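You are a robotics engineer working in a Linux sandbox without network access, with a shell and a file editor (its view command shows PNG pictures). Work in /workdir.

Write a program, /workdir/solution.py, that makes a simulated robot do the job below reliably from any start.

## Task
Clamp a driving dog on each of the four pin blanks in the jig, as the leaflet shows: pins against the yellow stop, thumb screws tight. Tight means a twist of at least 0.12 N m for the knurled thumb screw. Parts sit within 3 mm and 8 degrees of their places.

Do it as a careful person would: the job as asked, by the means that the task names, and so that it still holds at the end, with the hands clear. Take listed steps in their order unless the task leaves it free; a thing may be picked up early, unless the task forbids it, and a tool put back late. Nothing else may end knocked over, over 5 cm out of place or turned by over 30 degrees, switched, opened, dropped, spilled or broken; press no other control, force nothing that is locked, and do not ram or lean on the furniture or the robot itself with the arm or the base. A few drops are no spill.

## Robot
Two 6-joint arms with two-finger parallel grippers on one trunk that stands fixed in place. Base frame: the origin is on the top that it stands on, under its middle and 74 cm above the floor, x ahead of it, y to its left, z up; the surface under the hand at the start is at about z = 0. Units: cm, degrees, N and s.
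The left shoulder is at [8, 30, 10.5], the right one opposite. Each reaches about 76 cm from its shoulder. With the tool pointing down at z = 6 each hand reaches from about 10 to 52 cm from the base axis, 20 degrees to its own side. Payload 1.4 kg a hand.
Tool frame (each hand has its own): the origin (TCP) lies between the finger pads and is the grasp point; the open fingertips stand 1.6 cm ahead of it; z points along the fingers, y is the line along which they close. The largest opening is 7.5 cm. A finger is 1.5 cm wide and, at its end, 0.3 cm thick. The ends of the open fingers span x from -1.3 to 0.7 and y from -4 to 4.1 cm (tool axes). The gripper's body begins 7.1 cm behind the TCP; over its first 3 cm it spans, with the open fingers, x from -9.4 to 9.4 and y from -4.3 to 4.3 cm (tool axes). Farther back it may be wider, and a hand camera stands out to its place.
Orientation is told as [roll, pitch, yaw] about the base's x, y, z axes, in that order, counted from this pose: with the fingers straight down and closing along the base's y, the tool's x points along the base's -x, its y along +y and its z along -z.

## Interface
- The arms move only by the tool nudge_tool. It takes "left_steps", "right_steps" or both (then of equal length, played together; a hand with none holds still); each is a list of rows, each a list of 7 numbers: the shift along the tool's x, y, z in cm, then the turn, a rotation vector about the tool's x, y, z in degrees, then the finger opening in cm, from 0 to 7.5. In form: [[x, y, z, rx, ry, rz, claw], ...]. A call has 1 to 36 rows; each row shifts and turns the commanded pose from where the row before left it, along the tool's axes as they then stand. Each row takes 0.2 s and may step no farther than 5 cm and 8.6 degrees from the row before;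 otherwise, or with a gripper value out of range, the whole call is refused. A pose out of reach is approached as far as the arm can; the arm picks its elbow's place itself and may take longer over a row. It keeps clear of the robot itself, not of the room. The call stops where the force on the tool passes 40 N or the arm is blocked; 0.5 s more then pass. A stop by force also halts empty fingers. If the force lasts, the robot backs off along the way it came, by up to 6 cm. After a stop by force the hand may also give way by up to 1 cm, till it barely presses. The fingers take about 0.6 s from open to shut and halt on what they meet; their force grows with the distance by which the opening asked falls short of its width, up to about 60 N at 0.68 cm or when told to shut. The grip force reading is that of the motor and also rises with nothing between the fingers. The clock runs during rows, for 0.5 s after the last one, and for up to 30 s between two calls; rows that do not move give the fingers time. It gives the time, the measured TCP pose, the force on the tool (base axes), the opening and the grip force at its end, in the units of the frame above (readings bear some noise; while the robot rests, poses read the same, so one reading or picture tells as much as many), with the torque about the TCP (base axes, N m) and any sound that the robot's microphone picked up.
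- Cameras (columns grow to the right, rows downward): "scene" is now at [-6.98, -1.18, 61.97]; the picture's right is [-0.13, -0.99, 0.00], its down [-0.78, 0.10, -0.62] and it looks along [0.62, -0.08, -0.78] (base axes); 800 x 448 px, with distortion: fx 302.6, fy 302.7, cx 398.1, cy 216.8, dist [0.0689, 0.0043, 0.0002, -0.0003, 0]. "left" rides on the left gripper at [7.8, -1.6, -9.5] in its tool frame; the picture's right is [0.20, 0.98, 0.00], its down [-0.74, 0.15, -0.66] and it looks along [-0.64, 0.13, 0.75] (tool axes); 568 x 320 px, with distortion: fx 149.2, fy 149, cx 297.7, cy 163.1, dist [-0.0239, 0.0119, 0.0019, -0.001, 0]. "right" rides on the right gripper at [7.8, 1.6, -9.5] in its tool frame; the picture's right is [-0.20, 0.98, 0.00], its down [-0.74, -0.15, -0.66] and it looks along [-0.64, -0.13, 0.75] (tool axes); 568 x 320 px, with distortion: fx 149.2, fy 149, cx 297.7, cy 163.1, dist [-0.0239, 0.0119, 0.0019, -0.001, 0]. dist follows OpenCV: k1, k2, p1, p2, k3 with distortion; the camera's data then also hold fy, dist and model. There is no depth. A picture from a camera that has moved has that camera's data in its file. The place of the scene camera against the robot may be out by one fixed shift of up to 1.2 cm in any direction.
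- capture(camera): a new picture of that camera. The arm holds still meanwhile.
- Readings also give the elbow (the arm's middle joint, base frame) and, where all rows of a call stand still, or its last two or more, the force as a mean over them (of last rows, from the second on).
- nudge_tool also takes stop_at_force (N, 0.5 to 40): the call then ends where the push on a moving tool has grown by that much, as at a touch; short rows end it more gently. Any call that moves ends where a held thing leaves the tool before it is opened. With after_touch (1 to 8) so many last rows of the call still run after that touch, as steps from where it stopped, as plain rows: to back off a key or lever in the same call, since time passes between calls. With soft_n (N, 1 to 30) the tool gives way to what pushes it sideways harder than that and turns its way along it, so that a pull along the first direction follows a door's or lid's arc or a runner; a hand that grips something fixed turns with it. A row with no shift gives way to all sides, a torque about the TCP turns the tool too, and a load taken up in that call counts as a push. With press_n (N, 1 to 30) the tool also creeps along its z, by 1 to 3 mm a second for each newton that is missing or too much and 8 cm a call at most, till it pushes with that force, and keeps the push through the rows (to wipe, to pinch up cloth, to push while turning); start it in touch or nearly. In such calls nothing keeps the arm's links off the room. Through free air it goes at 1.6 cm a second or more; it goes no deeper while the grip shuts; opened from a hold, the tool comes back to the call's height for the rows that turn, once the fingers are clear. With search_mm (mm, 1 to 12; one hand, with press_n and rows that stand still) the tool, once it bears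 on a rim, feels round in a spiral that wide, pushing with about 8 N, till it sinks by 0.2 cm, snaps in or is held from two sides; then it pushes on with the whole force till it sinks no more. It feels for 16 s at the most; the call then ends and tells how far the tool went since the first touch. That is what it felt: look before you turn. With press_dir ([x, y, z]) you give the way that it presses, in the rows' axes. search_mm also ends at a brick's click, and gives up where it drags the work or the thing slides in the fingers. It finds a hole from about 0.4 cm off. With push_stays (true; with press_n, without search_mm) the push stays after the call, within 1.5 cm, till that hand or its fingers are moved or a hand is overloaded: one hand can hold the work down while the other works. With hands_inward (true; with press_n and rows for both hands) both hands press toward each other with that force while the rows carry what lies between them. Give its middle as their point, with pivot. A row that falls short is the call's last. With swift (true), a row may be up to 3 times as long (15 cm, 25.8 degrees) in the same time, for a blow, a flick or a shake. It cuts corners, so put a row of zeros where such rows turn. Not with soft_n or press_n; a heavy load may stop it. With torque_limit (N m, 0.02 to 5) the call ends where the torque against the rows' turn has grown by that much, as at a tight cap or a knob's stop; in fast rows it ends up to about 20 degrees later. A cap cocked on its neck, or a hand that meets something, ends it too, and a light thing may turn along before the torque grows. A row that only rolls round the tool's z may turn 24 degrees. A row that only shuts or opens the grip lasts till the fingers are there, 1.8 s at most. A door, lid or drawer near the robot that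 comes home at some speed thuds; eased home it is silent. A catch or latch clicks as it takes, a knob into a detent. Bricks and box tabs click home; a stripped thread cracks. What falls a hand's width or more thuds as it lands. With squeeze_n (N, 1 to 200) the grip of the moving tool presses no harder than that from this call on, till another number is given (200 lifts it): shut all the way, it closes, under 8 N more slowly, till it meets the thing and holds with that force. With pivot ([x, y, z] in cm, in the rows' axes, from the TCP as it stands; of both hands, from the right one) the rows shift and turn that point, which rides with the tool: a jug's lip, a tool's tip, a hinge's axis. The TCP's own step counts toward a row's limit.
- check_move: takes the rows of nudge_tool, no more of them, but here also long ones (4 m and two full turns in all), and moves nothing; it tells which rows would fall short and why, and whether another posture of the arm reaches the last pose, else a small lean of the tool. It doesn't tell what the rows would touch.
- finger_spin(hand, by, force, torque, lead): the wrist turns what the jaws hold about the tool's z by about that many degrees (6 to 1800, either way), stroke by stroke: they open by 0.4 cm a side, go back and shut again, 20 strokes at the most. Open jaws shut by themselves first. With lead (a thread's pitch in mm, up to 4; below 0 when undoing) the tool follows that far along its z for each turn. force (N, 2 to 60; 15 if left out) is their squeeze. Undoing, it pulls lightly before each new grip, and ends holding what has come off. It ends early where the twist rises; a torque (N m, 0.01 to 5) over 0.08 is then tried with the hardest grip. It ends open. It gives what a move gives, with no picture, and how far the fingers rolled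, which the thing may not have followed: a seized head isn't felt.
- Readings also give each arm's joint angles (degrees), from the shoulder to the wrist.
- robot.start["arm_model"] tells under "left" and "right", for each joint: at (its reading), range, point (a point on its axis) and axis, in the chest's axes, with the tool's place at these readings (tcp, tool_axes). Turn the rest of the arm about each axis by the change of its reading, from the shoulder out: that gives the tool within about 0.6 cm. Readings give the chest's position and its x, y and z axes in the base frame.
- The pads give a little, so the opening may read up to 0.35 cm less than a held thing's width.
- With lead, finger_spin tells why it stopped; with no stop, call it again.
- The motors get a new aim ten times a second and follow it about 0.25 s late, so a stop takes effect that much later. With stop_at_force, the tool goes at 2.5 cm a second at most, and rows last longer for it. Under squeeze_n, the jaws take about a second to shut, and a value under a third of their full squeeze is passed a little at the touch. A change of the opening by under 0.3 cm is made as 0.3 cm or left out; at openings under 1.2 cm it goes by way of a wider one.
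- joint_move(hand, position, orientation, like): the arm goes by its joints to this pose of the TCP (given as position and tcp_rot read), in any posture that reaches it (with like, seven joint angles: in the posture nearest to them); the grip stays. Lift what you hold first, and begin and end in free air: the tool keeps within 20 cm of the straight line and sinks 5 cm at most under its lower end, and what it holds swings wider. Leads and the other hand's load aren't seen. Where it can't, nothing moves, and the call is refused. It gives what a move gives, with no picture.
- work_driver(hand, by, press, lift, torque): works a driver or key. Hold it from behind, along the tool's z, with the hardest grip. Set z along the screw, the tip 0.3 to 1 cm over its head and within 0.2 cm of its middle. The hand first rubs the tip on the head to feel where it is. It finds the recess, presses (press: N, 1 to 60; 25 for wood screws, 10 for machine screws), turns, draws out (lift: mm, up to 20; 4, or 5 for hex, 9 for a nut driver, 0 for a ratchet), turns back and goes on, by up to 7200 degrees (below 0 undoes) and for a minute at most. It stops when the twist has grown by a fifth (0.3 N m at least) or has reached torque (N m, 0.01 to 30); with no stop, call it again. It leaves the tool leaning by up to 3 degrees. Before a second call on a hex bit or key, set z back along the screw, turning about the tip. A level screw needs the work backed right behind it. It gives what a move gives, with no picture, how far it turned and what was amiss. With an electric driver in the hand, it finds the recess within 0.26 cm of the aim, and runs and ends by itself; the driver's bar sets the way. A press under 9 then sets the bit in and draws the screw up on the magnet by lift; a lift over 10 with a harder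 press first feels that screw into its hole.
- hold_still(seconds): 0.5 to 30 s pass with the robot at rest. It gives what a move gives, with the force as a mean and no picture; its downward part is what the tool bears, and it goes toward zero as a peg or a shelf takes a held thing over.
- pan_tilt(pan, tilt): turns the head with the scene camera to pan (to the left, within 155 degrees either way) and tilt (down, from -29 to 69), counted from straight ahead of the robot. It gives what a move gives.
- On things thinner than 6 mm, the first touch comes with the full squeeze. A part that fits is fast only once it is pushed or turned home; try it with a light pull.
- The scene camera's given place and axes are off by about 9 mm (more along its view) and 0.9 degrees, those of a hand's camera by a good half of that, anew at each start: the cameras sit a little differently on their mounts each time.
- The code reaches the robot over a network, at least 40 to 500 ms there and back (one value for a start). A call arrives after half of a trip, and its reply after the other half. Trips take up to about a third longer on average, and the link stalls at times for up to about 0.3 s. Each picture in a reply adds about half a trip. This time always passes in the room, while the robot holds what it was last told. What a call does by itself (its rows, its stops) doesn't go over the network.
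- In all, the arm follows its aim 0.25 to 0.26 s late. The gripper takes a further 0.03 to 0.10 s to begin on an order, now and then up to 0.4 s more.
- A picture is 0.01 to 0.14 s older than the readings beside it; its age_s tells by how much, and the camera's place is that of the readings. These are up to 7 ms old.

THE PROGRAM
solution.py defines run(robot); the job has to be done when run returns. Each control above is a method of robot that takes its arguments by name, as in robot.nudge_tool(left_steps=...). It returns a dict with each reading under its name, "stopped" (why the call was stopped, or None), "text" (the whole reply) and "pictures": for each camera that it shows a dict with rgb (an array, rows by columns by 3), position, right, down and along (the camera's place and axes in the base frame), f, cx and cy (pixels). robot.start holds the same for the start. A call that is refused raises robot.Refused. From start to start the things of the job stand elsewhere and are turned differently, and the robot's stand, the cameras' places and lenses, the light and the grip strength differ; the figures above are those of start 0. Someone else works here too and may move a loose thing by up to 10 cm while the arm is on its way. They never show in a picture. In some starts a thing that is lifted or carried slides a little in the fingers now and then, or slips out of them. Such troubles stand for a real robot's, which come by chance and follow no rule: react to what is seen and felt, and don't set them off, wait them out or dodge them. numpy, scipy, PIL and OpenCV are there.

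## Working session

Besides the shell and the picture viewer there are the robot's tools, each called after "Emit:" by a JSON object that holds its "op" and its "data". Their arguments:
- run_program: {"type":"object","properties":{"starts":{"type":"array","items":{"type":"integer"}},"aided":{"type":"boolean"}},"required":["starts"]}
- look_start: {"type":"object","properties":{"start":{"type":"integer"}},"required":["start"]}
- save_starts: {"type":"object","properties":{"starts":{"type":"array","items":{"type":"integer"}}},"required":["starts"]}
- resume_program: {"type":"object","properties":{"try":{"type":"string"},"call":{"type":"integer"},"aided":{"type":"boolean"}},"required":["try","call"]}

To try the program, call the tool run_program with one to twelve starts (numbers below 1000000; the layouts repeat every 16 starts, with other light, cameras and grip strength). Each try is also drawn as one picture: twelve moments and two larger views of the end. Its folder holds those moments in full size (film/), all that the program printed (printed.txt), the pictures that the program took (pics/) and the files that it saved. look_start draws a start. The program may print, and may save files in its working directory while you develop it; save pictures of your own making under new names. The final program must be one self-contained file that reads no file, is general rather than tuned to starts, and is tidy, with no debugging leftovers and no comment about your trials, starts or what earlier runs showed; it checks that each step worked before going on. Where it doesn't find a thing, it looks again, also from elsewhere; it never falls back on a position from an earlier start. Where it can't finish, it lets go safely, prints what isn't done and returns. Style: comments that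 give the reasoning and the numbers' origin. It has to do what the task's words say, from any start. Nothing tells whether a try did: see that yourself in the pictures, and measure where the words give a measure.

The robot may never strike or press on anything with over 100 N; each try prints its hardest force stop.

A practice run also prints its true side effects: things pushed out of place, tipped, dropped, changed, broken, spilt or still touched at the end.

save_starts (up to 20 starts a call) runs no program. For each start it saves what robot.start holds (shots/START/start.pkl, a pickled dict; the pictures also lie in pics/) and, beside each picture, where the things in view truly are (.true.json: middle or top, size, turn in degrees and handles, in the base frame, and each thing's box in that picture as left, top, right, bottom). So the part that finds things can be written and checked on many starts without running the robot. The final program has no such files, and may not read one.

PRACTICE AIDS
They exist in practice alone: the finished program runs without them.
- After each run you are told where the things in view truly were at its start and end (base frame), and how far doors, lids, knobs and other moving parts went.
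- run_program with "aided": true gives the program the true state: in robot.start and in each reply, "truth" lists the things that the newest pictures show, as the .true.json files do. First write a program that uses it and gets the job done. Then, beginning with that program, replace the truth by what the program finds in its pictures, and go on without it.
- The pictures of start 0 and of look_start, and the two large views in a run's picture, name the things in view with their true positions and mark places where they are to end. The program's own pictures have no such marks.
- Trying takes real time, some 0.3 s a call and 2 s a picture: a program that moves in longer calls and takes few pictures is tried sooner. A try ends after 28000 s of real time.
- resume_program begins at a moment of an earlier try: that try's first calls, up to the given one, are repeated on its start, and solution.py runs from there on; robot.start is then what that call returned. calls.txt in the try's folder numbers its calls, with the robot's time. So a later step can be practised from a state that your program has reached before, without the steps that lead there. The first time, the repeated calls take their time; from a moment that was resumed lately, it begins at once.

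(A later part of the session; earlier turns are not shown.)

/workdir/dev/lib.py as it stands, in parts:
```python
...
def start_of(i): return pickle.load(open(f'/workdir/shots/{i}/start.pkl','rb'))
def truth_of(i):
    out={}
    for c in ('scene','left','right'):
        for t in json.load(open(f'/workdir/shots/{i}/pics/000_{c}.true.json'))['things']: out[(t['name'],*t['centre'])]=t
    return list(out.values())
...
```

```bash
cd /workdir && cat src/g_arm.py src/h_room.py
```

```text
# ---------------------------------------------------------------------------------- the arms

def camera_pose(picture):
    axes = np.c_[picture['right'], picture['down'], picture['along']]
    return frame(picture['position'], Rotation.from_matrix(axes).as_matrix())


def finger_shape(width):
    """The fingers' outline as their own camera sees it."""
    tip, toe, knee, hip = (.49, .08, 1.61), (.6, .29, 1.52), (.66, .76, -1.31), (.7, 1.92, -4.2)
    heel, back = (-.73, .08, 1.62), (-4, .08, -2.88)
    lines = [(tip, toe), (toe, knee), (knee, hip)] + [(heel, tip), (back, heel)] * (width > 4.4)
    shape, seen = Shape(), np.array([1., 0, -1])
    for side in (-1, 1):
        for ends in (np.array(lines) + (0, width / 2, 0)) * (1, side, 1):
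            shape.edges.append((*ends, seen, seen, False))
    shape.lumps.append(np.zeros((1, 4)))
    return shape.done()


class Arm:
    """An arm with its camera: where it truly is, and how to get it where it should be."""

    def __init__(self, robot, belief, side):
        self.robot, self.belief, self.side = robot, belief, side
        self.chain = Chain(robot.start, side)
        # The readings miss a zero offset, play in the gears and sag under the hand's weight in
        # each joint, and a small shift of the whole arm.
        self.offset = belief.add([1.2] * 6)
        self.play = belief.add([.07, .04, .04, .04, .05, .05])
        belief.x[self.play] = .1, .03, .03, .03, .05, .05
        self.sag = belief.add([.3] * 6)
        self.stand = belief.add([.1] * 3)
        self.lean = np.zeros(6)  # which end of its play each joint is at, from -1 to 1
        self.q, self.held, self.squeeze = None, None, 200
        self.read(robot.start)
        self.aim, self.rest = self.reading, self.q  # the commanded pose, and the same in angles
        mount = inv(self.reading) @ camera_pose(robot.start['pictures'][side])
        self.eye = Thing(belief, 'camera', self, mount, [.45] * 3 + [.5] * 3)
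        self.fingers = Thing(belief, 'fingers', self)
        self.claw = min(self.width, 7.5)
        # How far a command must lead each joint to move it down and up; refined with each move.
        self.lead = np.outer((-1, 1), (.45, 1.05, 1.05, .95, .7, .7))

    def read(self, reply):
        axes = Rotation.from_euler('xyz', reply[self.side + '_tcp_rot'], degrees=True).as_matrix()
        self.reading = frame(reply[self.side + '_position'], axes) @ DOWNWARD
        self.width = reply[self.side + '_width']
        # The angles come in tenths of a degree, nearly a millimetre at the hand. The position
        # comes ten times finer, so it is used to sharpen them.
        q = np.array(reply[self.side + '_joint angles'])[JOINTS]
        trust = np.repeat((5., 1.), 3)
        slopes = self.chain.jacobian(q) * trust[:, None]
        miss = gap(self.chain.tool(q), self.reading) * trust
        self.note(q + np.linalg.solve(slopes.T @ slopes + np.eye(6), slopes.T @ miss))

    def note(self, q):
        """Follows the joints through their play; the error model ages as they move."""
        if self.q is not None:
            play = np.maximum(abs(self.belief.x[self.play]), .03)
            self.lean = np.clip(self.lean + (q - self.q) / play, -1, 1)
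            self.belief.loosen(self.offset, .012 * np.sqrt(abs(q - self.q)))
        self.q, self.load = q, self.weight(q)

    def weight(self, q):
        """The lever of the hand's weight about each joint, in units of 30 cm."""
        points, axes, tool = self.chain.joints(q)
        return (np.cross(apply(tool, (-4, 0, -10)) - points, -UP) * axes).sum(1) / 30

    def error(self, lean, load):
        x = self.belief.x
        return x[self.offset] - x[self.play] * lean + x[self.sag] * load

    def angles(self):
        """The joints' true angles."""
        return self.q + self.error(self.lean, self.load)

    def pose(self):
        return shift(*self.belief.x[self.stand]) @ self.chain.tool(self.angles())

    def unknowns(self):
        return np.r_[self.offset, self.play, self.sag, self.stand]

    def solve(self, poses):
        return self.chain.solve(shift(*-self.belief.x[self.stand]) @ poses)

    def hand(self, width, camera=True):
        """The hand's balls at an opening."""
        balls = HAND_BALLS[:, :4].copy()
        balls[:, 1] += HAND_BALLS[:, 4] * width / 2
        if camera:
            eye = self.eye.local()
            balls = np.r_[balls, [[*apply(eye, (0, 0, -.9)), 1.6], [3, eye[1, 3] / 2, -11, 1.2]]]
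        return balls

    def send(self, commands, claws=None, **options):
        """Sends joint commands as rows of tool steps, keeping exact track of the commanded pose."""
        rows, limit = [], (14.9, 25.6) if options.get('swift') else (4.95, 8.4)
        claws = np.broadcast_to(self.claw if claws is None else claws, len(commands))
        for aim, claw in zip(self.chain.tool(np.array(commands)), claws):
            count = int(max(norm(gap(self.aim, aim).reshape(2, 3)) / limit)) + 1
            for part in line(self.aim, aim, count):
                row = np.rint(gap(self.aim, part) * np.repeat((100, 10), 3)) / np.repeat((100, 10), 3)
                rows.append([*row.tolist(), float(claw)])
                self.aim, self.claw = self.aim @ step(row), claw
        self.rest = commands[-1]
        for k in range(0, len(rows), 36):
            reply = self.robot.nudge_tool(**{self.side + '_steps': rows[k:k + 36]}, **options)
            if reply['stopped'] or 'out of reach' in reply['text']:
                self.read(reply)
                self.resync()
                raise Trouble(f"the {self.side} arm stopped: {reply['stopped'] or 'out of reach'}")
        return reply

    def resync(self):
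        """After a stop the commanded pose is unknown; a move to where the hand stands sets it anew."""
        place = self.reading[:3, 3].tolist()
        axes = Rotation.from_matrix((self.reading @ DOWNWARD)[:3, :3]).as_euler('xyz', degrees=True)
        self.aim, self.rest = self.reading, self.q
        try:
            self.read(self.robot.joint_move(hand=self.side, position=place, orientation=axes.tolist()))
        except self.robot.Refused:
            pass

    def move(self, postures, hold=1, free=True, claws=None, **options):
        """Leads the joints through true postures, one a row, and returns how far each fell short.

        A joint moves only while its command leads it by more than its friction takes, so the
        command runs ahead of each moving joint. In the last row it drops back, or the joint
        would creep on. In free air, what the joints fall short by corrects the lead.
        """
        at, lean, way = self.angles(), self.lean, np.zeros(6)
        begin, command, commands, readings = self.q, self.rest, [], []
        for goal in postures:
            moving = abs(goal - at) > .03
            way = np.where(moving, np.sign(goal - at), way)
            at, lean = np.where(moving, goal, at), np.where(moving, way, lean)
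            readings.append(at - self.error(lean, self.weight(goal)))
            lead = np.where(way > 0, self.lead[1], self.lead[0])
            command = np.where(moving, readings[-1] + lead, command)
            commands.append(command)
        rest = np.where(way == 0, command, readings[-1] + .3 * lead + .7 * self.lead.mean(0))
        if claws is not None:
            claws = np.r_[claws, [claws[-1]] * (hold + 1)]
        reply = self.send(commands + [command] * hold + [rest], claws, **options)
        for q in readings[:-1]:
            self.note(q)
        self.read(reply)
        short = (readings[-1] - self.q) * abs(way)
        if free:
            stuck = (abs(self.q - begin) < .04) & (short * way > 0)
            change = np.clip(.5 * short + .06 * way * stuck, -.25, .25)
            self.lead += change * np.array([way < 0, way > 0])
        return short

    def glide(self, path, pace=1., **options):
        """Follows a chain of postures at an even speed, starting and ending gently."""
        path = np.r_[[self.angles()], path]
        tools = self.chain.tool(path)
        steps = np.array([norm(gap(a, b).reshape(2, 3)) for a, b in zip(tools, tools[1:])])
        effort = np.r_[0, np.cumsum((steps / (4.2, 7)).max(1) + 1e-6)] / pace
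        count = int(effort[-1] + 1.8)
        speeds = np.minimum(np.minimum(np.arange(count) + 1, count - np.arange(count)), 2)
        marks = np.cumsum(speeds) / speeds.sum() * effort[-1]
        return self.move(np.transpose([np.interp(marks, effort, joint) for joint in path.T]), **options)

    def straight(self, goal, pace=.3, **options):
        """Takes the tool to a pose along a straight line."""
        path = self.solve(line(self.pose(), goal, 8))
        if self.chain.margin(path).min() < -3:
            raise Trouble(f'the {self.side} hand cannot reach along that line')
        return self.glide(path, pace, **options)

    def posture_for(self, point, target, joints):
        """The posture that brings a point of the tool nearest to a target by these joints alone."""
        q, target = self.angles(), target - self.belief.x[self.stand]
        for _ in range(4):
            points, axes, tool = self.chain.joints(q)
            tip = apply(tool, point)
            levers = np.radians(np.cross(axes, tip - points))[joints].T
            rows = [2] if len(joints) == 1 else [0, 1, 2]  # one joint alone only sets the height
            q[joints] += np.linalg.lstsq(levers[rows], (target - tip)[rows], rcond=.05)[0]
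        return q

    def place_of(self, point, q):
        return apply(self.chain.tool(q), point) + self.belief.x[self.stand]

    def trim(self, point, target, within, level=False):
        """Lines a point of the tool up with a target, and returns the miss that is left.

        Each joint slips in jerks of some 0.2 degrees. That is 2 mm for the large ones but under
        1 mm for the wrist, so the wrist does the aiming. The shoulder moves the hand almost
        straight up and down. It only follows if level is asked for; otherwise the aim is at
        the spot where the point will arrive once the shoulder alone lowers it.
        """
        for attempt in range(10):
            q = self.angles()
            miss = self.place_of(point, self.posture_for(point, target, [1])) - target
            high = level and abs(self.place_of(point, q)[2] - target[2]) > 1.5 * within
            if norm(miss) < within * (1 + attempt / 15) and not high or attempt == 9:
                return norm(miss)
            upright = self.pose()[2, 2] < -.45  # a level tool's wrist cannot move it outward
            goal = self.posture_for(point, target, [1, 3 if upright else 2, 4])
            goal = np.where(abs(goal - q) > (9, 0, .6 * within, 1.2 * within, 1.5 * within, 9), goal, q)
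            if not high:
                goal[1] = q[1]
            self.move([goal], hold=int(abs(goal - q).max() > .25))

    def grip(self, squeeze):
        """Shuts the fingers with a force and returns the opening they come to rest at."""
        self.read(self.send([self.rest] * 4, 0, squeeze_n=squeeze))
        return self.width

    def open(self, width):
        self.read(self.send([self.rest] * 2, width))


# ---------------------------------------------------------------------------- keeping clear

FAR = 4.  # clearances beyond this are all the same
LEVERS = np.array([.75, .75, .6, .42, .3, .17])  # cm that the hand moves for a degree of each joint


class Room:
    """What one arm has to keep clear of, and ways through it."""

    def __init__(self, bench, arm, width, skip=(), alone=False, loaded=False):
        self.arm, self.hand, self.ground = arm, arm.hand(width), bench.ground()
        if loaded and arm.held:
            balls = PART_BALLS[arm.held.kind]
            self.hand = np.r_[self.hand, np.c_[apply(arm.held.local(), balls[:, :3]), balls[:, 3]]]
        # The leaflet is light and only roughly known, and the robot stops well short of itself.
        self.solids = []
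        for thing in bench.things:
            if thing.known() and thing not in skip and thing is not arm.held:
                pose, pad = thing.pose(), 1.5 * (thing is bench.leaflet)
                self.solids += [(pose @ middle, half, round_, pad) for middle, half, round_ in thing.shape.bounds]
        self.balls = MAST + (0, 0, 0, 2)
        for other in bench.arms:
            if other is not arm:
                centres, radii = other.chain.balls(other.angles(), other.hand(other.width)[::3])
                self.balls = np.r_[self.balls, np.c_[centres, radii + 5][:2 if alone else None]]
        self.middles = np.array([pose[:3, 3] for pose, *_ in self.solids]).reshape(-1, 3)
        self.extents = np.array([abs(pose[:3, :3]) @ half + pad for pose, half, _, pad in self.solids]).reshape(-1, 3)

    def clearance(self, postures, floor=0.):
        """The least distance from the arm to anything, for each posture."""
        centres, radii = self.arm.chain.balls(postures, self.hand)
        centres = centres + self.arm.belief.x[self.arm.stand]
        links = len(LINK_BALLS)
        least = np.minimum((centres[:, links:, 2] - radii[links:]).min(1) - floor, FAR)
        for ours, others, sizes in ((slice(2, None), self.balls[None, :, :3], self.balls[:, 3]),
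                                    (slice(links, None), centres[:, :6], radii[:6] + 1.5)):
            a = centres[:, ours]
            squares = norm(a)[..., None] ** 2 + norm(others)[:, None] ** 2 - 2 * a @ others.transpose(0, 2, 1)
            least = np.minimum(least, (np.sqrt(abs(squares)) - radii[ours, None] - sizes).min((1, 2)))
        low, high = (centres - radii[:, None]).min(1) - FAR, (centres + radii[:, None]).max(1) + FAR
        for (pose, half, round_, pad), middle, extent in zip(self.solids, self.middles, self.extents):
            near = np.flatnonzero(((low < middle + extent) & (high > middle - extent)).all(1))
            which, ball = np.nonzero(centres[near, :, 2] - radii < middle[2] + extent[2] + FAR)
            if len(which):
                out = abs((centres[near[which], ball] - middle) @ pose[:3, :3])
                if round_:
                    out[:, 0], out[:, 1] = norm(out[:, :2]), 0
                out -= half
                np.minimum.at(least, near[which],
                              norm(np.maximum(out, 0)) + np.minimum(out.max(1), 0) - radii[ball] - pad)
        return least

    def familiar(self, postures, slack=6.):
        """Whether the hand stays over ground that is known to be free of walls."""
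        tool = self.arm.chain.tool(postures)
        return (tool[:, :2, 3] @ self.ground[:, :2].T + self.ground[:, 2]).max(1) < slack

    def route(self, goal):
        """Postures that lead to the goal well clear of everything: a lazily checked road map.

        The ends may lie in tight spots; the clearance asked for grows with the distance from them.
        The floor is raised by the height of a store that may not have been seen.
        """
        ends = np.array([self.arm.angles(), goal])
        tight = self.clearance(ends, 3)
        for wanted, growth in ((3.3, .25), (2.2, .12), (1.2, .05)):
            def free(postures):
                away = norm((postures[:, None] - ends) * LEVERS)
                needed = np.minimum((tight - .15 + growth * away).min(1), wanted)
                return (self.clearance(postures, 3) >= needed) & self.familiar(postures, 12)

            def between(a, b):
                return np.linspace(a, b, int(norm((b - a) * LEVERS) / 1.5) + 3)[1:]

            if free(between(*ends)[:-1]).all():
                return between(*ends)
            rng = np.random.default_rng(0)
            share = np.clip(rng.uniform(-.3, 1.3, (600, 1)), 0, 1)
            nodes = ends[0] + share * (goal - ends[0])
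            nodes += rng.normal((0, -.5, 0, 0, 0, 0), 1, nodes.shape) * rng.uniform(.1, 1, share.shape) ** 2 * 30
            nodes = nodes[self.arm.chain.margin(nodes) > 3]
            nodes = np.r_[ends, nodes[free(nodes)]]
            costs, checked = norm((nodes[:, None] - nodes) * LEVERS) + 4, set()
            for _ in range(200):
                before = dijkstra(costs, indices=0, return_predecessors=True)[1]
                if before[1] < 0:
                    break
                chain = [1]
                while chain[0] != 0:
                    chain.insert(0, before[chain[0]])
                legs = list(zip(chain, chain[1:]))
                for a, b in set(legs) - checked:
                    if free(between(nodes[a], nodes[b])[:-1]).all():
                        checked.add((a, b))
                    else:
                        costs[a, b] = costs[b, a] = 0
                if checked.issuperset(legs):
                    return np.concatenate([between(nodes[a], nodes[b]) for a, b in legs])
        raise Trouble(f'no clear way for the {self.arm.side} arm')
```

```bash
cd /workdir && cat src/i_grasp.py src/j_bench.py; cat dev/lib.py dev/show.py dev/layouts.py dev/build.py dev/env.sh
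```

```text
# --------------------------------------------------------------------------- choosing a grasp

def grips(kind):
    """The ways to hold a part, as (tool pose in the part's frame, width held, opening, cost).

    The tool may lean about the line along which it closes; upright is best, since the camera
    then looks down the way that the part will go.
    """
    options = []
    for lean in np.arange(-67.5, 68, 7.5):
        tilted, cost = DOWNWARD @ turn(y=lean), (lean / 35) ** 2
        if kind == 'dog':
            # Flat pads on the ring's faces square it up; the tips stay above the jig's cheeks.
            options.append((turn(z=90) @ tilted @ shift(.2, 0, -1.2), 1.38, 2.5, cost))
            options += [(turn(x=roll) @ tilted @ shift(.1, 0, -.8), 3.4, 4.5, cost + 3 + abs(roll) / 15)
                        for roll in (-30, -15, 0, 15, 30)]
        elif kind == 'screw':
            # The tips reach just past the head's underside, which is 5 mm above the block.
            options += [(tilted @ shift(.1, 0, -depth), 2 * HEAD_RADIUS, 3.2, cost + 3 * (depth - 1))
                        for depth in (1, 1.25)]
        else:
            options += [(shift(along) @ tilted @ shift(.1, 0, -.8), 2 * PIN_RADIUS, 2.3, cost + abs(along) / 5)
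                        for along in np.arange(-3, 3.1, .75)]
    return options


def twins(kind):
    """The turns that leave a part looking the same, and the cost of each."""
    if kind == 'dog':
        return [(turn(z=yaw), 0) for yaw in (0, 180)]
    if kind == 'screw':
        return [(turn(z=yaw), 0) for yaw in range(0, 360, 10)]
    return [(turn(z=yaw) @ turn(x=roll), (roll / 25) ** 2) for yaw in (0, 180) for roll in range(-60, 61, 10)]


BACK = 4.5  # an empty hand comes and goes along its fingers, from this far


def best_postures(room, place, turns, holds, lift):
    """For each hold, the cost of the best way to have the part at a place, and which turn that is.

    The hand must get there along its fingers and also straight down from the height lift.
    """
    arm = room.arm
    tools = place @ np.array([t for t, _ in turns]) @ holds[:, None]
    ways = np.stack([tools, tools @ shift(z=-BACK / 2), tools @ shift(z=-BACK), shift(z=lift) @ tools])
    postures = arm.solve(ways)
    margin = arm.chain.margin(postures).min(0)
    cost = np.where(margin > 3, 6 / np.maximum(margin, 3) + [c for _, c in turns], np.inf)
    # A wrist bent far aside aims coarsely; a stretched elbow swings wide for a small step.
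    cost += np.nan_to_num(((postures[0, ..., 4] - 90) / 45) ** 2 + (30 / postures[0, ..., 2]) ** 2)
    least = np.full(cost.shape, FAR)
    for way, needed in zip(postures, (.15, .25, .6, .6)):
        fine = np.isfinite(cost)
        if fine.any():
            least[fine] = np.minimum(least[fine], room.clearance(way[fine]) - needed)
            cost[least < 0] = np.inf
    cost += 2 * np.exp(-abs(least) / .25)
    return cost.min(1), cost.argmin(1)


def snapped(kind, width):
    """How shutting fingers move a part: to their middle, and square to their pads."""
    def snap(pose):
        axis, closing = pose[:3, 2 if kind == 'screw' else 0], np.array([0., 1, 0])
        flat = kind == 'dog' and width < 2
        goal = closing * np.sign(axis[1]) if flat else unit(axis * (1, 0, 1))
        swing = np.cross(axis, goal)
        axes = turn(*unit(swing) * angle(axis, goal))[:3, :3] @ pose[:3, :3]
        squared = [axes[0], axes[2]] if flat else [np.cross(goal, closing) @ axes]
        fixed = [np.r_[axes[1], 0, 0, 0]] + [np.r_[0, 0, 0, v] for v in squared]
        return frame(pose[:3, 3] * (1, 0, 1), axes), np.array(fixed)
    return snap


# --------------------------------------------------------------------------- finding the things

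ON_TABLE = np.array([1, 1, .02, .05, .05, 5])  # a thing that stands flat can only slide and turn
IN_STORE = {'dog': (.05, .05, .03, 1, 1, 3), 'pin': (.15, .06, .03, 0, .2, .6),
            'screw': (.05, .05, .03, 1.5, 1.5, 0)}
SYMMETRY = {'jig': 360, 'leaflet': 360, 'dog block': 180, 'pin rest': 180, 'screw block': 90}
MAST = np.array([(0, 0, 1, 6.3), (-1, 0, 6, 4.5)] + [(-z / 4, 0, z, 3.3) for z in range(10, 45, 4)])


class Bench:
    """The robot and the things before it, as far as they are known."""

    def __init__(self, robot):
        self.robot, self.belief = robot, Belief()
        belief = self.belief
        self.arms = [Arm(robot, belief, side) for side in ('left', 'right')]
        head = Thing(belief, 'head', belief, spread=[.6] * 3 + [0] * 3)
        self.overhead = Thing(belief, 'camera', head, spread=[.5, .5, .8, .6, .6, .6])
        self.jig, self.leaflet = Thing(belief, 'jig'), Thing(belief, 'leaflet')
        self.stores = {kind: Thing(belief, name) for kind, name in STORES.items()}
        self.parts = {kind: [Thing(belief, kind, store, place, IN_STORE[kind]) for place in PLACES[kind]]
                      for kind, store in self.stores.items()}
        self.things = [self.jig, self.leaflet, *self.stores.values(), *sum(self.parts.values(), [])]
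        self.sites = [point[:2] for arm in self.arms for point in (arm.chain.base, arm.reading[:3, 3])]

    def ground(self):
        """The region spanned by the arms' bases, the hands' first places and the things to handle.

        Walls aren't sought; none can stand within this region.
        """
        places = [thing.pose()[:2, 3] for thing in self.things if thing.known() and thing is not self.leaflet]
        return ConvexHull(self.sites + places).equations

    def group(self, thing):
        """The thing and the parts that rest on it."""
        return [thing] + [part for part in self.things if part.parent is thing]

    def view(self, arm=None, picture=None):
        """A new picture from an arm's camera or, with no arm, from the head's."""
        name = arm.side if arm else 'scene'
        picture = picture or self.robot.capture(camera=name)['pictures'][name]
        if not arm:
            self.overhead.nominal = camera_pose(picture)
        centres, radii = [MAST[:, :3]], [MAST[:, 3]]
        for other in self.arms:
            c, r = other.chain.balls(other.angles(), other.hand(other.width, other is not arm))
            if other is arm:  # its own hand is known to the pixel, and its links are behind it
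                c = c + self.belief.x[arm.stand]
                c, r = np.delete(c, range(7, 14), 0), np.delete(r, range(7, 14)) + .17
            centres.append(c)
            radii.append(r + (other is not arm))
        balls = np.concatenate(centres), np.concatenate(radii)
        return View(picture, arm.eye if arm else self.overhead, self.things, balls)

    def find(self, thing, view):
        """Seeks a thing that stands on the table all over a picture; tells whether it was found."""
        before = thing.parent and thing.local()
        group, kind = self.group(thing), thing.kind
        thing.parent = None
        allowed = np.ones(TABLE.shape[:2], bool)
        for other in (self.jig, *self.stores.values()):
            if other.known():
                middle, half, _ = other.shape.hull
                allowed &= (abs(apply(inv(other.pose() @ middle), TABLE)) > half + 3)[..., :2].any(2)
        marks = pattern(kind, [part.nominal for part in group[1:]])
        yaws = range(0, SYMMETRY[kind] if len(group) == 5 else 360, 6)
        spread, best = ON_TABLE * (2 if thing is self.leaflet else 1), None
        for _, (score, place) in zip(range(3), TopView(view).candidates(marks, yaws, allowed)):
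            if score < .15 or best and score < .7 * best[2]:
                break
            # Four dogs stand in a square, but their block and their rings are not square.
            for pose in (place, place @ turn(z=90))[:1 + (kind == 'dog block' and len(group) == 5)]:
                thing.put(self.belief, pose, spread)
                fit = view.fit(group)
                if fit.quality > .55 and fit.count > 60 and (not best or fit.merit() > best[0].merit()):
                    best = fit, pose, score
        if best:
            thing.put(self.belief, best[1], ON_TABLE * (9, 9, 1, 1, 1, 4))
            view.accept(thing, best[0])
        elif before is None:
            thing.parent = None
        else:
            thing.put(self.belief, before, ON_TABLE)
        return bool(best)
"""dev helper: load the src modules into one namespace"""
import glob, os, sys, pickle, json, time
os.environ.setdefault('OPENBLAS_NUM_THREADS','1')
for _f in sorted(glob.glob('/workdir/src/[a-y]_*.py')):
    exec(compile(open(_f).read(),_f,'exec'),globals())
np.set_printoptions(precision=2,suppress=True,linewidth=200)
def start_of(i): return pickle.load(open(f'/workdir/shots/{i}/start.pkl','rb'))
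def truth_of(i):
    out={}
    for c in ('scene','left','right'):
        for t in json.load(open(f'/workdir/shots/{i}/pics/000_{c}.true.json'))['things']: out[(t['name'],*t['centre'])]=t
    return list(out.values())
def tile(ims,cols,out='/tmp/a.jpg'):
    h=max(i.shape[0] for i in ims); w=max(i.shape[1] for i in ims)
    ims=[np.pad(i,((0,h-i.shape[0]),(0,w-i.shape[1]),(0,0))) for i in ims]
    while len(ims)%cols: ims.append(np.zeros_like(ims[0]))
    cv2.imwrite(out,np.vstack([np.hstack(ims[r:r+cols]) for r in range(0,len(ims),cols)]),[1,90])
from lib import *
def draw(view,items,s=2,crop=None,flip=None):
    """items: (group, fit-or-None, colour)"""
    im=cv2.resize(np.clip(view.image[...,::-1]*1.15,0,255).astype(np.uint8),None,fx=s,fy=s,interpolation=cv2.INTER_CUBIC)
    for g,f,col in items:
        P,S=view.outline(g,max(1.,4/s))
        M=f.pose if f is not None and f.count else inv(view.eye.pose())@g[0].pose()
        for u in view.pixels(apply(M,P)):
            cv2.circle(im,tuple(np.rint(((u+.5)*s-.5)*16).astype(int)),12,col,-1,cv2.LINE_AA,4)
    if crop: x,y,w,h=[int(v) for v in crop]; im=im[max(0,y*s):(y+h)*s,max(0,x*s):(x+w)*s]
    return im[::-1,::-1].copy() if (view.size[1]==320 if flip is None else flip) else im
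class Fake:
    def __init__(s,st): s.start=st
STARTS=sorted(int(d) for d in os.listdir('/workdir/shots'))
from show import *
LEAF={1:(55,-13,-90),4:(56.3,-13.4,-91),5:(60.2,-18.8,-103),7:(56.6,-25.1,-92),8:(54.7,-13,-97),12:(46,-26,-78)}
def bench(i,cls=None):
    st=start_of(i); b=(cls or Bench)(Fake(st)); v=b.view(None,st['pictures']['scene'])
    b.find(b.jig,v); b.find(b.leaflet,v)
    for th in b.stores.values():
        T=[x for x in truth_of(i) if x['name'].startswith(th.kind)]
        if T: th.put(b.belief,shift(*T[0]['centre'][:2])@turn(z=T[0]['yaw']),ON_TABLE)
        else: b.find(th,v)
    return b
import glob,sys
src=''.join(open(f).read() for f in sorted(glob.glob('/workdir/src/[a-y]_*.py')))
for f in sys.argv[1:]: src+='\n'+open(f).read()
open('/workdir/solution.py','w').write(src.rstrip()+'\n')
export OPENBLAS_NUM_THREADS=1 MALLOC_TRIM_THRESHOLD_=1000000000 MALLOC_MMAP_THRESHOLD_=1000000000
```

View /workdir/start0/pics/000_scene.png

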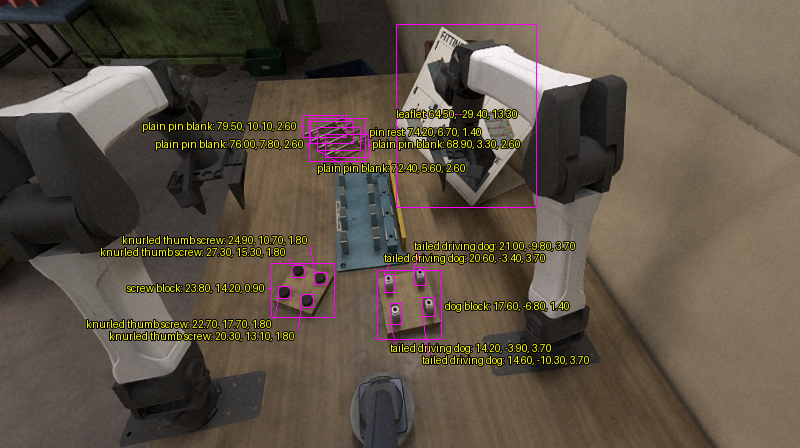

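```bash
cd /workdir && ls runs runs/009* ; cat dev/x1.py; ls shots/1 shots/1/pics; cat shots/1/pics/000_scene.true.json | head -c 2500; ls pics
```

```text
runs:
002_start4
003_start4
004_start4
005_start4
006_start8
008_start4
008_start5
008_start7
008_start8
009_start4

runs/009_start4:
calls.txt
film
film.png
log.pkl
pics
printed.txt
solution.py
import pickle
def run(robot):
    b=Bench(robot); a=b.arms[1]; C=a.chain; rng=np.random.default_rng(1); L=[]
    q0=C.solve(shift(36,-17,13)@turn(0,-15,0)@DOWNWARD)
    a.send(C.tool(np.linspace(a.q,q0,16)))
    band=a.lead[1]; c=q0.copy(); sg=np.array([1,1,-1,-1,1,1.])
    for d,n in ((.3,22),(-.3,22),(.3,22),(-.3,8),(-.1,25)):
        for k in range(n):
            c=c+d*sg; a.send(C.tool(np.array([c]))); L.append((d,c.copy(),a.q.copy()))
    K=[]
    for amps in ((1.5,-1.4,1.3,-1.2,1.1,-1,.9,-.8),(2,-2,1.8,-1.8,1.5,-1.5,1.2,-1.2),(1.4,1.4,-1.3,-1.3,1.2,1.2,-1.1,-1.1,1,1,-.9,-.9)):
        for k in range(12):
            a.send(C.tool(np.array([q0+rng.choice([-2,2],6)]))); a.send(C.tool(np.array([q0]))); e0=a.q-q0
            a.send(C.tool(np.array([q0+band*x for x in (*amps,0)]))); K.append((e0,a.q-q0))
    pickle.dump((L,K),open('log.pkl','wb'))
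shots/1:
pics
start.pkl

shots/1/pics:
000_left.json
000_left.png
000_left.true.json
000_right.json
000_right.png
000_right.true.json
000_scene.json
000_scene.png
000_scene.true.json
{"time_s": 0.0, "things": [{"name": "tailed driving dog", "centre": [34.8, -43.9, 3.7], "size": [3.1, 1.4, 6.5], "yaw": -92.0, "tilt": 0, "foot_top_z": [0.4, 6.9], "box": [505, 123, 522, 140]}, {"name": "plain pin blank", "centre": [27.8, 26.2, 2.6], "size": [1.2, 15.0, 1.2], "yaw": -83.0, "tilt": 0, "foot_top_z": [2.0, 3.2], "box": [181, 220, 203, 291]}, {"name": "tailed driving dog", "centre": [34.5, -50.3, 3.7], "size": [3.1, 1.4, 6.5], "yaw": -92.0, "tilt": 0, "foot_top_z": [0.4, 6.9], "box": [531, 117, 548, 134]}, {"name": "plain pin blank", "centre": [28.3, 22.0, 2.6], "size": [1.2, 15.0, 1.2], "yaw": -83.0, "tilt": 0, "foot_top_z": [2.0, 3.2], "box": [205, 213, 228, 281]}, {"name": "tailed driving dog", "centre": [41.2, -44.2, 3.7], "size": [3.1, 1.4, 6.5], "yaw": -92.0, "tilt": 0, "foot_top_z": [0.4, 6.9], "box": [493, 104, 510, 120]}, {"name": "plain pin blank", "centre": [28.8, 17.9, 2.6], "size": [1.2, 15.0, 1.2], "yaw": -83.0, "tilt": 0, "foot_top_z": [2.0, 3.2], "box": [227, 205, 252, 271]}, {"name": "tailed driving dog", "centre": [40.9, -50.6, 3.7], "size": [3.1, 1.4, 6.5], "yaw": -92.0, "tilt": 0, "foot_top_z": [0.4, 6.9], "box": [518, 97, 535, 115]}, {"name": "plain pin blank", "centre": [29.3, 13.7, 2.6], "size": [1.2, 15.0, 1.2], "yaw": -83.0, "tilt": 0, "foot_top_z": [2.0, 3.2], "box": [248, 197, 274, 262]}, {"name": "knurled thumb screw", "centre": [23.0, -39.0, 1.8], "size": [2.2, 2.2, 2.8], "yaw": -92.0, "tilt": 0, "foot_top_z": [0.4, 3.2], "box": [510, 179, 521, 189]}, {"name": "knurled thumb screw", "centre": [22.8, -44.2, 1.8], "size": [2.2, 2.2, 2.8], "yaw": -92.0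, "tilt": 0, "foot_top_z": [0.4, 3.2], "box": [532, 173, 544, 184]}, {"name": "knurled thumb screw", "centre": [28.2, -39.2, 1.8], "size": [2.2, 2.2, 2.8], "yaw": -92.0, "tilt": 0, "foot_top_z": [0.4, 3.2], "box": [499, 160, 511, 171]}, {"name": "knurled thumb screw", "centre": [28.0, -44.4, 1.8], "size": [2.2, 2.2, 2.8], "yaw": -92.0, "tilt": 0, "foot_top_z": [0.4, 3.2], "box": [520, 155, 532, 166]}, {"name": "pin rest", "centre": [28.6, 19.9, 1.4], "size": [16.4, 10.0, 2.7], "yaw": -83.0, "tilt": 0, "foot_top_z": [0.0, 2.7], "box": [178, 205, 282, 286]}, {"name": "screw block", "centre": [25.5, -41.7, 0.9], "size": [9.0, 9.0, 1.7], "yaw": -92.0, "tilt": 0, "foot_top_z": [0.0, 1.7], "box": [490, 155, 548, 200]}, {"name": "dog block", "centre": [37.8, -47.3, 1.4], "size": [11.5, 10.5, 2.8], "yaw": -92.0, "tilt": 0, "foot_top_z": [0.0, 2.8], "box": [483, 108, 550, 155]}, 
```

```bash
cd /workdir && . dev/env.sh && ls runs/00*/pics | head -80; python - <<'E'
import cv2,numpy as np
a=[cv2.imread(f'/workdir/shots/{i}/pics/000_scene.png') for i in (1,3,6,2)]
cv2.imwrite('/tmp/a.jpg',np.vstack([np.hstack(a[:2]),np.hstack(a[2:])]),[1,88])
E
```

```text
runs/002_start4/pics:
000_left.json
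000_left.png
000_right.json
000_right.png
000_scene.json
000_scene.png

runs/003_start4/pics:
000_left.json
000_left.png
000_right.json
000_right.png
000_scene.json
000_scene.png
002_right.json
002_right.png
004_right.json
004_right.png
007_right.json
007_right.png
010_right.json
010_right.png
013_right.json
013_right.png
015_right.json
015_right.png
018_right.json
018_right.png
020_right.json
020_right.png
022_right.json
022_right.png
025_right.json
025_right.png
027_right.json
027_right.png
029_right.json
029_right.png
032_right.json
032_right.png
034_right.json
034_right.png

runs/004_start4/pics:
000_left.json
000_left.png
000_right.json
000_right.png
000_scene.json
000_scene.png
154_right.json
154_right.png
157_right.json
157_right.png
159_right.json
159_right.png
162_right.json
162_right.png
164_right.json
164_right.png
166_right.json
166_right.png
168_right.json
168_right.png
173_right.json
173_right.png
175_right.json
175_right.png
178_right.json
178_right.png
180_right.json
180_right.png
182_right.json
182_right.png
184_right.json
184_right.png
187_right.json
187_right.png
189_right.json
```

View /tmp/a.jpg

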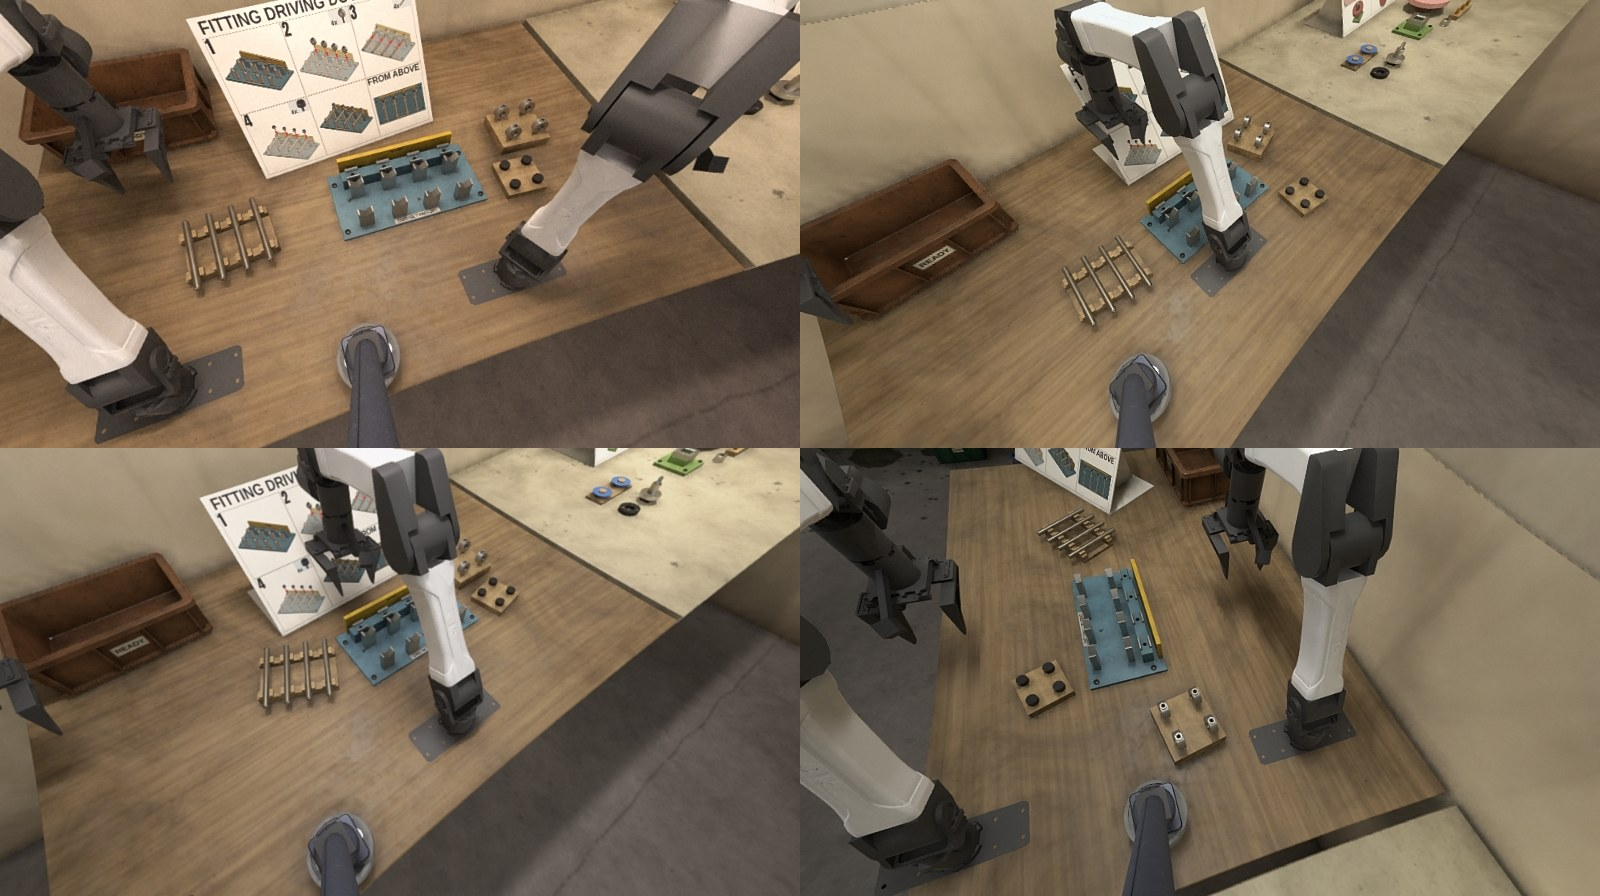

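```bash
cd /workdir && . dev/env.sh && rm -f dev/jig.pkl dev/jig2.pkl dev/parts.pkl && python - <<'E'
import sys; sys.path.insert(0,'dev')
from lib import *
for i in range(16):
    print(i,[(t['name'],t['centre'],t['size'],t['yaw']) for t in truth_of(i) if not any(k in t['name'] for k in ('dog','pin','screw'))])
st=start_of(1)
print(st.keys()); print(st['text'][:1500])
E
```

```text
0 [('leaflet', [64.5, -29.4, 13.3], [42.0, 19.3, 26.5], -159.0)]
1 [('brown crate', [67.0, 35.5, 5.2], [30.0, 20.5, 10.3], -87.0)]
2 []
3 [('leaflet', [49.2, -47.6, 13.3], [42.0, 19.3, 26.5], -92.0), ('brown crate', [57.0, 15.5, 5.2], [30.0, 20.5, 10.3], -87.0)]
4 [('brown crate', [67.0, 35.5, 5.2], [30.0, 20.5, 10.3], -87.0)]
5 [('brown crate', [67.0, 35.5, 5.2], [30.0, 20.5, 10.3], -87.0)]
6 [('leaflet', [57.2, -32.0, 13.3], [42.0, 19.3, 26.5], -87.0), ('brown crate', [67.0, 15.5, 5.2], [30.0, 20.5, 10.3], -87.0)]
7 [('brown crate', [67.0, 35.5, 5.2], [30.0, 20.5, 10.3], -87.0)]
8 [('brown crate', [67.0, 35.5, 5.2], [30.0, 20.5, 10.3], -87.0)]
9 [('brown crate', [67.0, 35.5, 5.2], [30.0, 20.5, 10.3], -87.0)]
10 [('brown crate', [67.0, 35.5, 5.2], [30.0, 20.5, 10.3], -87.0)]
11 [('brown crate', [67.0, 35.5, 5.2], [30.0, 20.5, 10.3], -87.0)]
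12 [('brown crate', [57.0, 15.5, 5.2], [30.0, 20.5, 10.3], -87.0)]
13 [('brown crate', [67.0, 35.5, 5.2], [30.0, 20.5, 10.3], -87.0)]
14 []
15 [('leaflet', [54.4, -23.5, 13.3], [42.0, 19.3, 26.5], -174.0)]
dict_keys(['stopped', 'text', 'clock', 'left_position', 'left_tcp_rot', 'left_ft_force', 'left_moment', 'left_width', 'left_gripper_force', 'left_joint angles', 'left_elbow', 'right_position', 'right_tcp_rot', 'right_ft_force', 'right_moment', 'right_width', 'right_gripper_force', 'right_joint angles', 'right_elbow', 'chest position', 'chest axes', 'head pan, tilt', 'pictures', 'arm_model'])
clock: 0.0
left_position: [39.76, 29.45, 11.06]
left_tcp_rot: [-0.7, 0.3, 0.3]
left_ft_force: [-1.0, 0.1, -0.1]
left_moment: [0.03, 0.0, 0.02]
left_width: 7.5
left_gripper_force: 0.0
left_joint angles: [0.5, 24.7, 0.0, 77.7, 77.8, 89.3, 0.8]
left_elbow: [19.01, 29.89, 34.49]
right_position: [15.82, -53.83, 12.46]
right_tcp_rot: [0.5, 1.0, -0.5]
right_ft_force: [-0.3, -0.1, 0.1]
right_moment: [0.04, 0.03, -0.03]
right_width: 7.5
right_gripper_force: 0.1
right_joint angles: [-58.9, 2.1, 0.0, 102.8, 76.1, 90.6, -58.4]
right_elbow: [7.49, -32.51, 36.89]
chest position: [-0.01, 0.03, 10.51]
chest axes: [[1.0, 0.0, 0.0], [0.0, 1.0, 0.0], [0.0, 0.0, 1.0]]
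head pan, tilt: [-18.2, 59.3]
```

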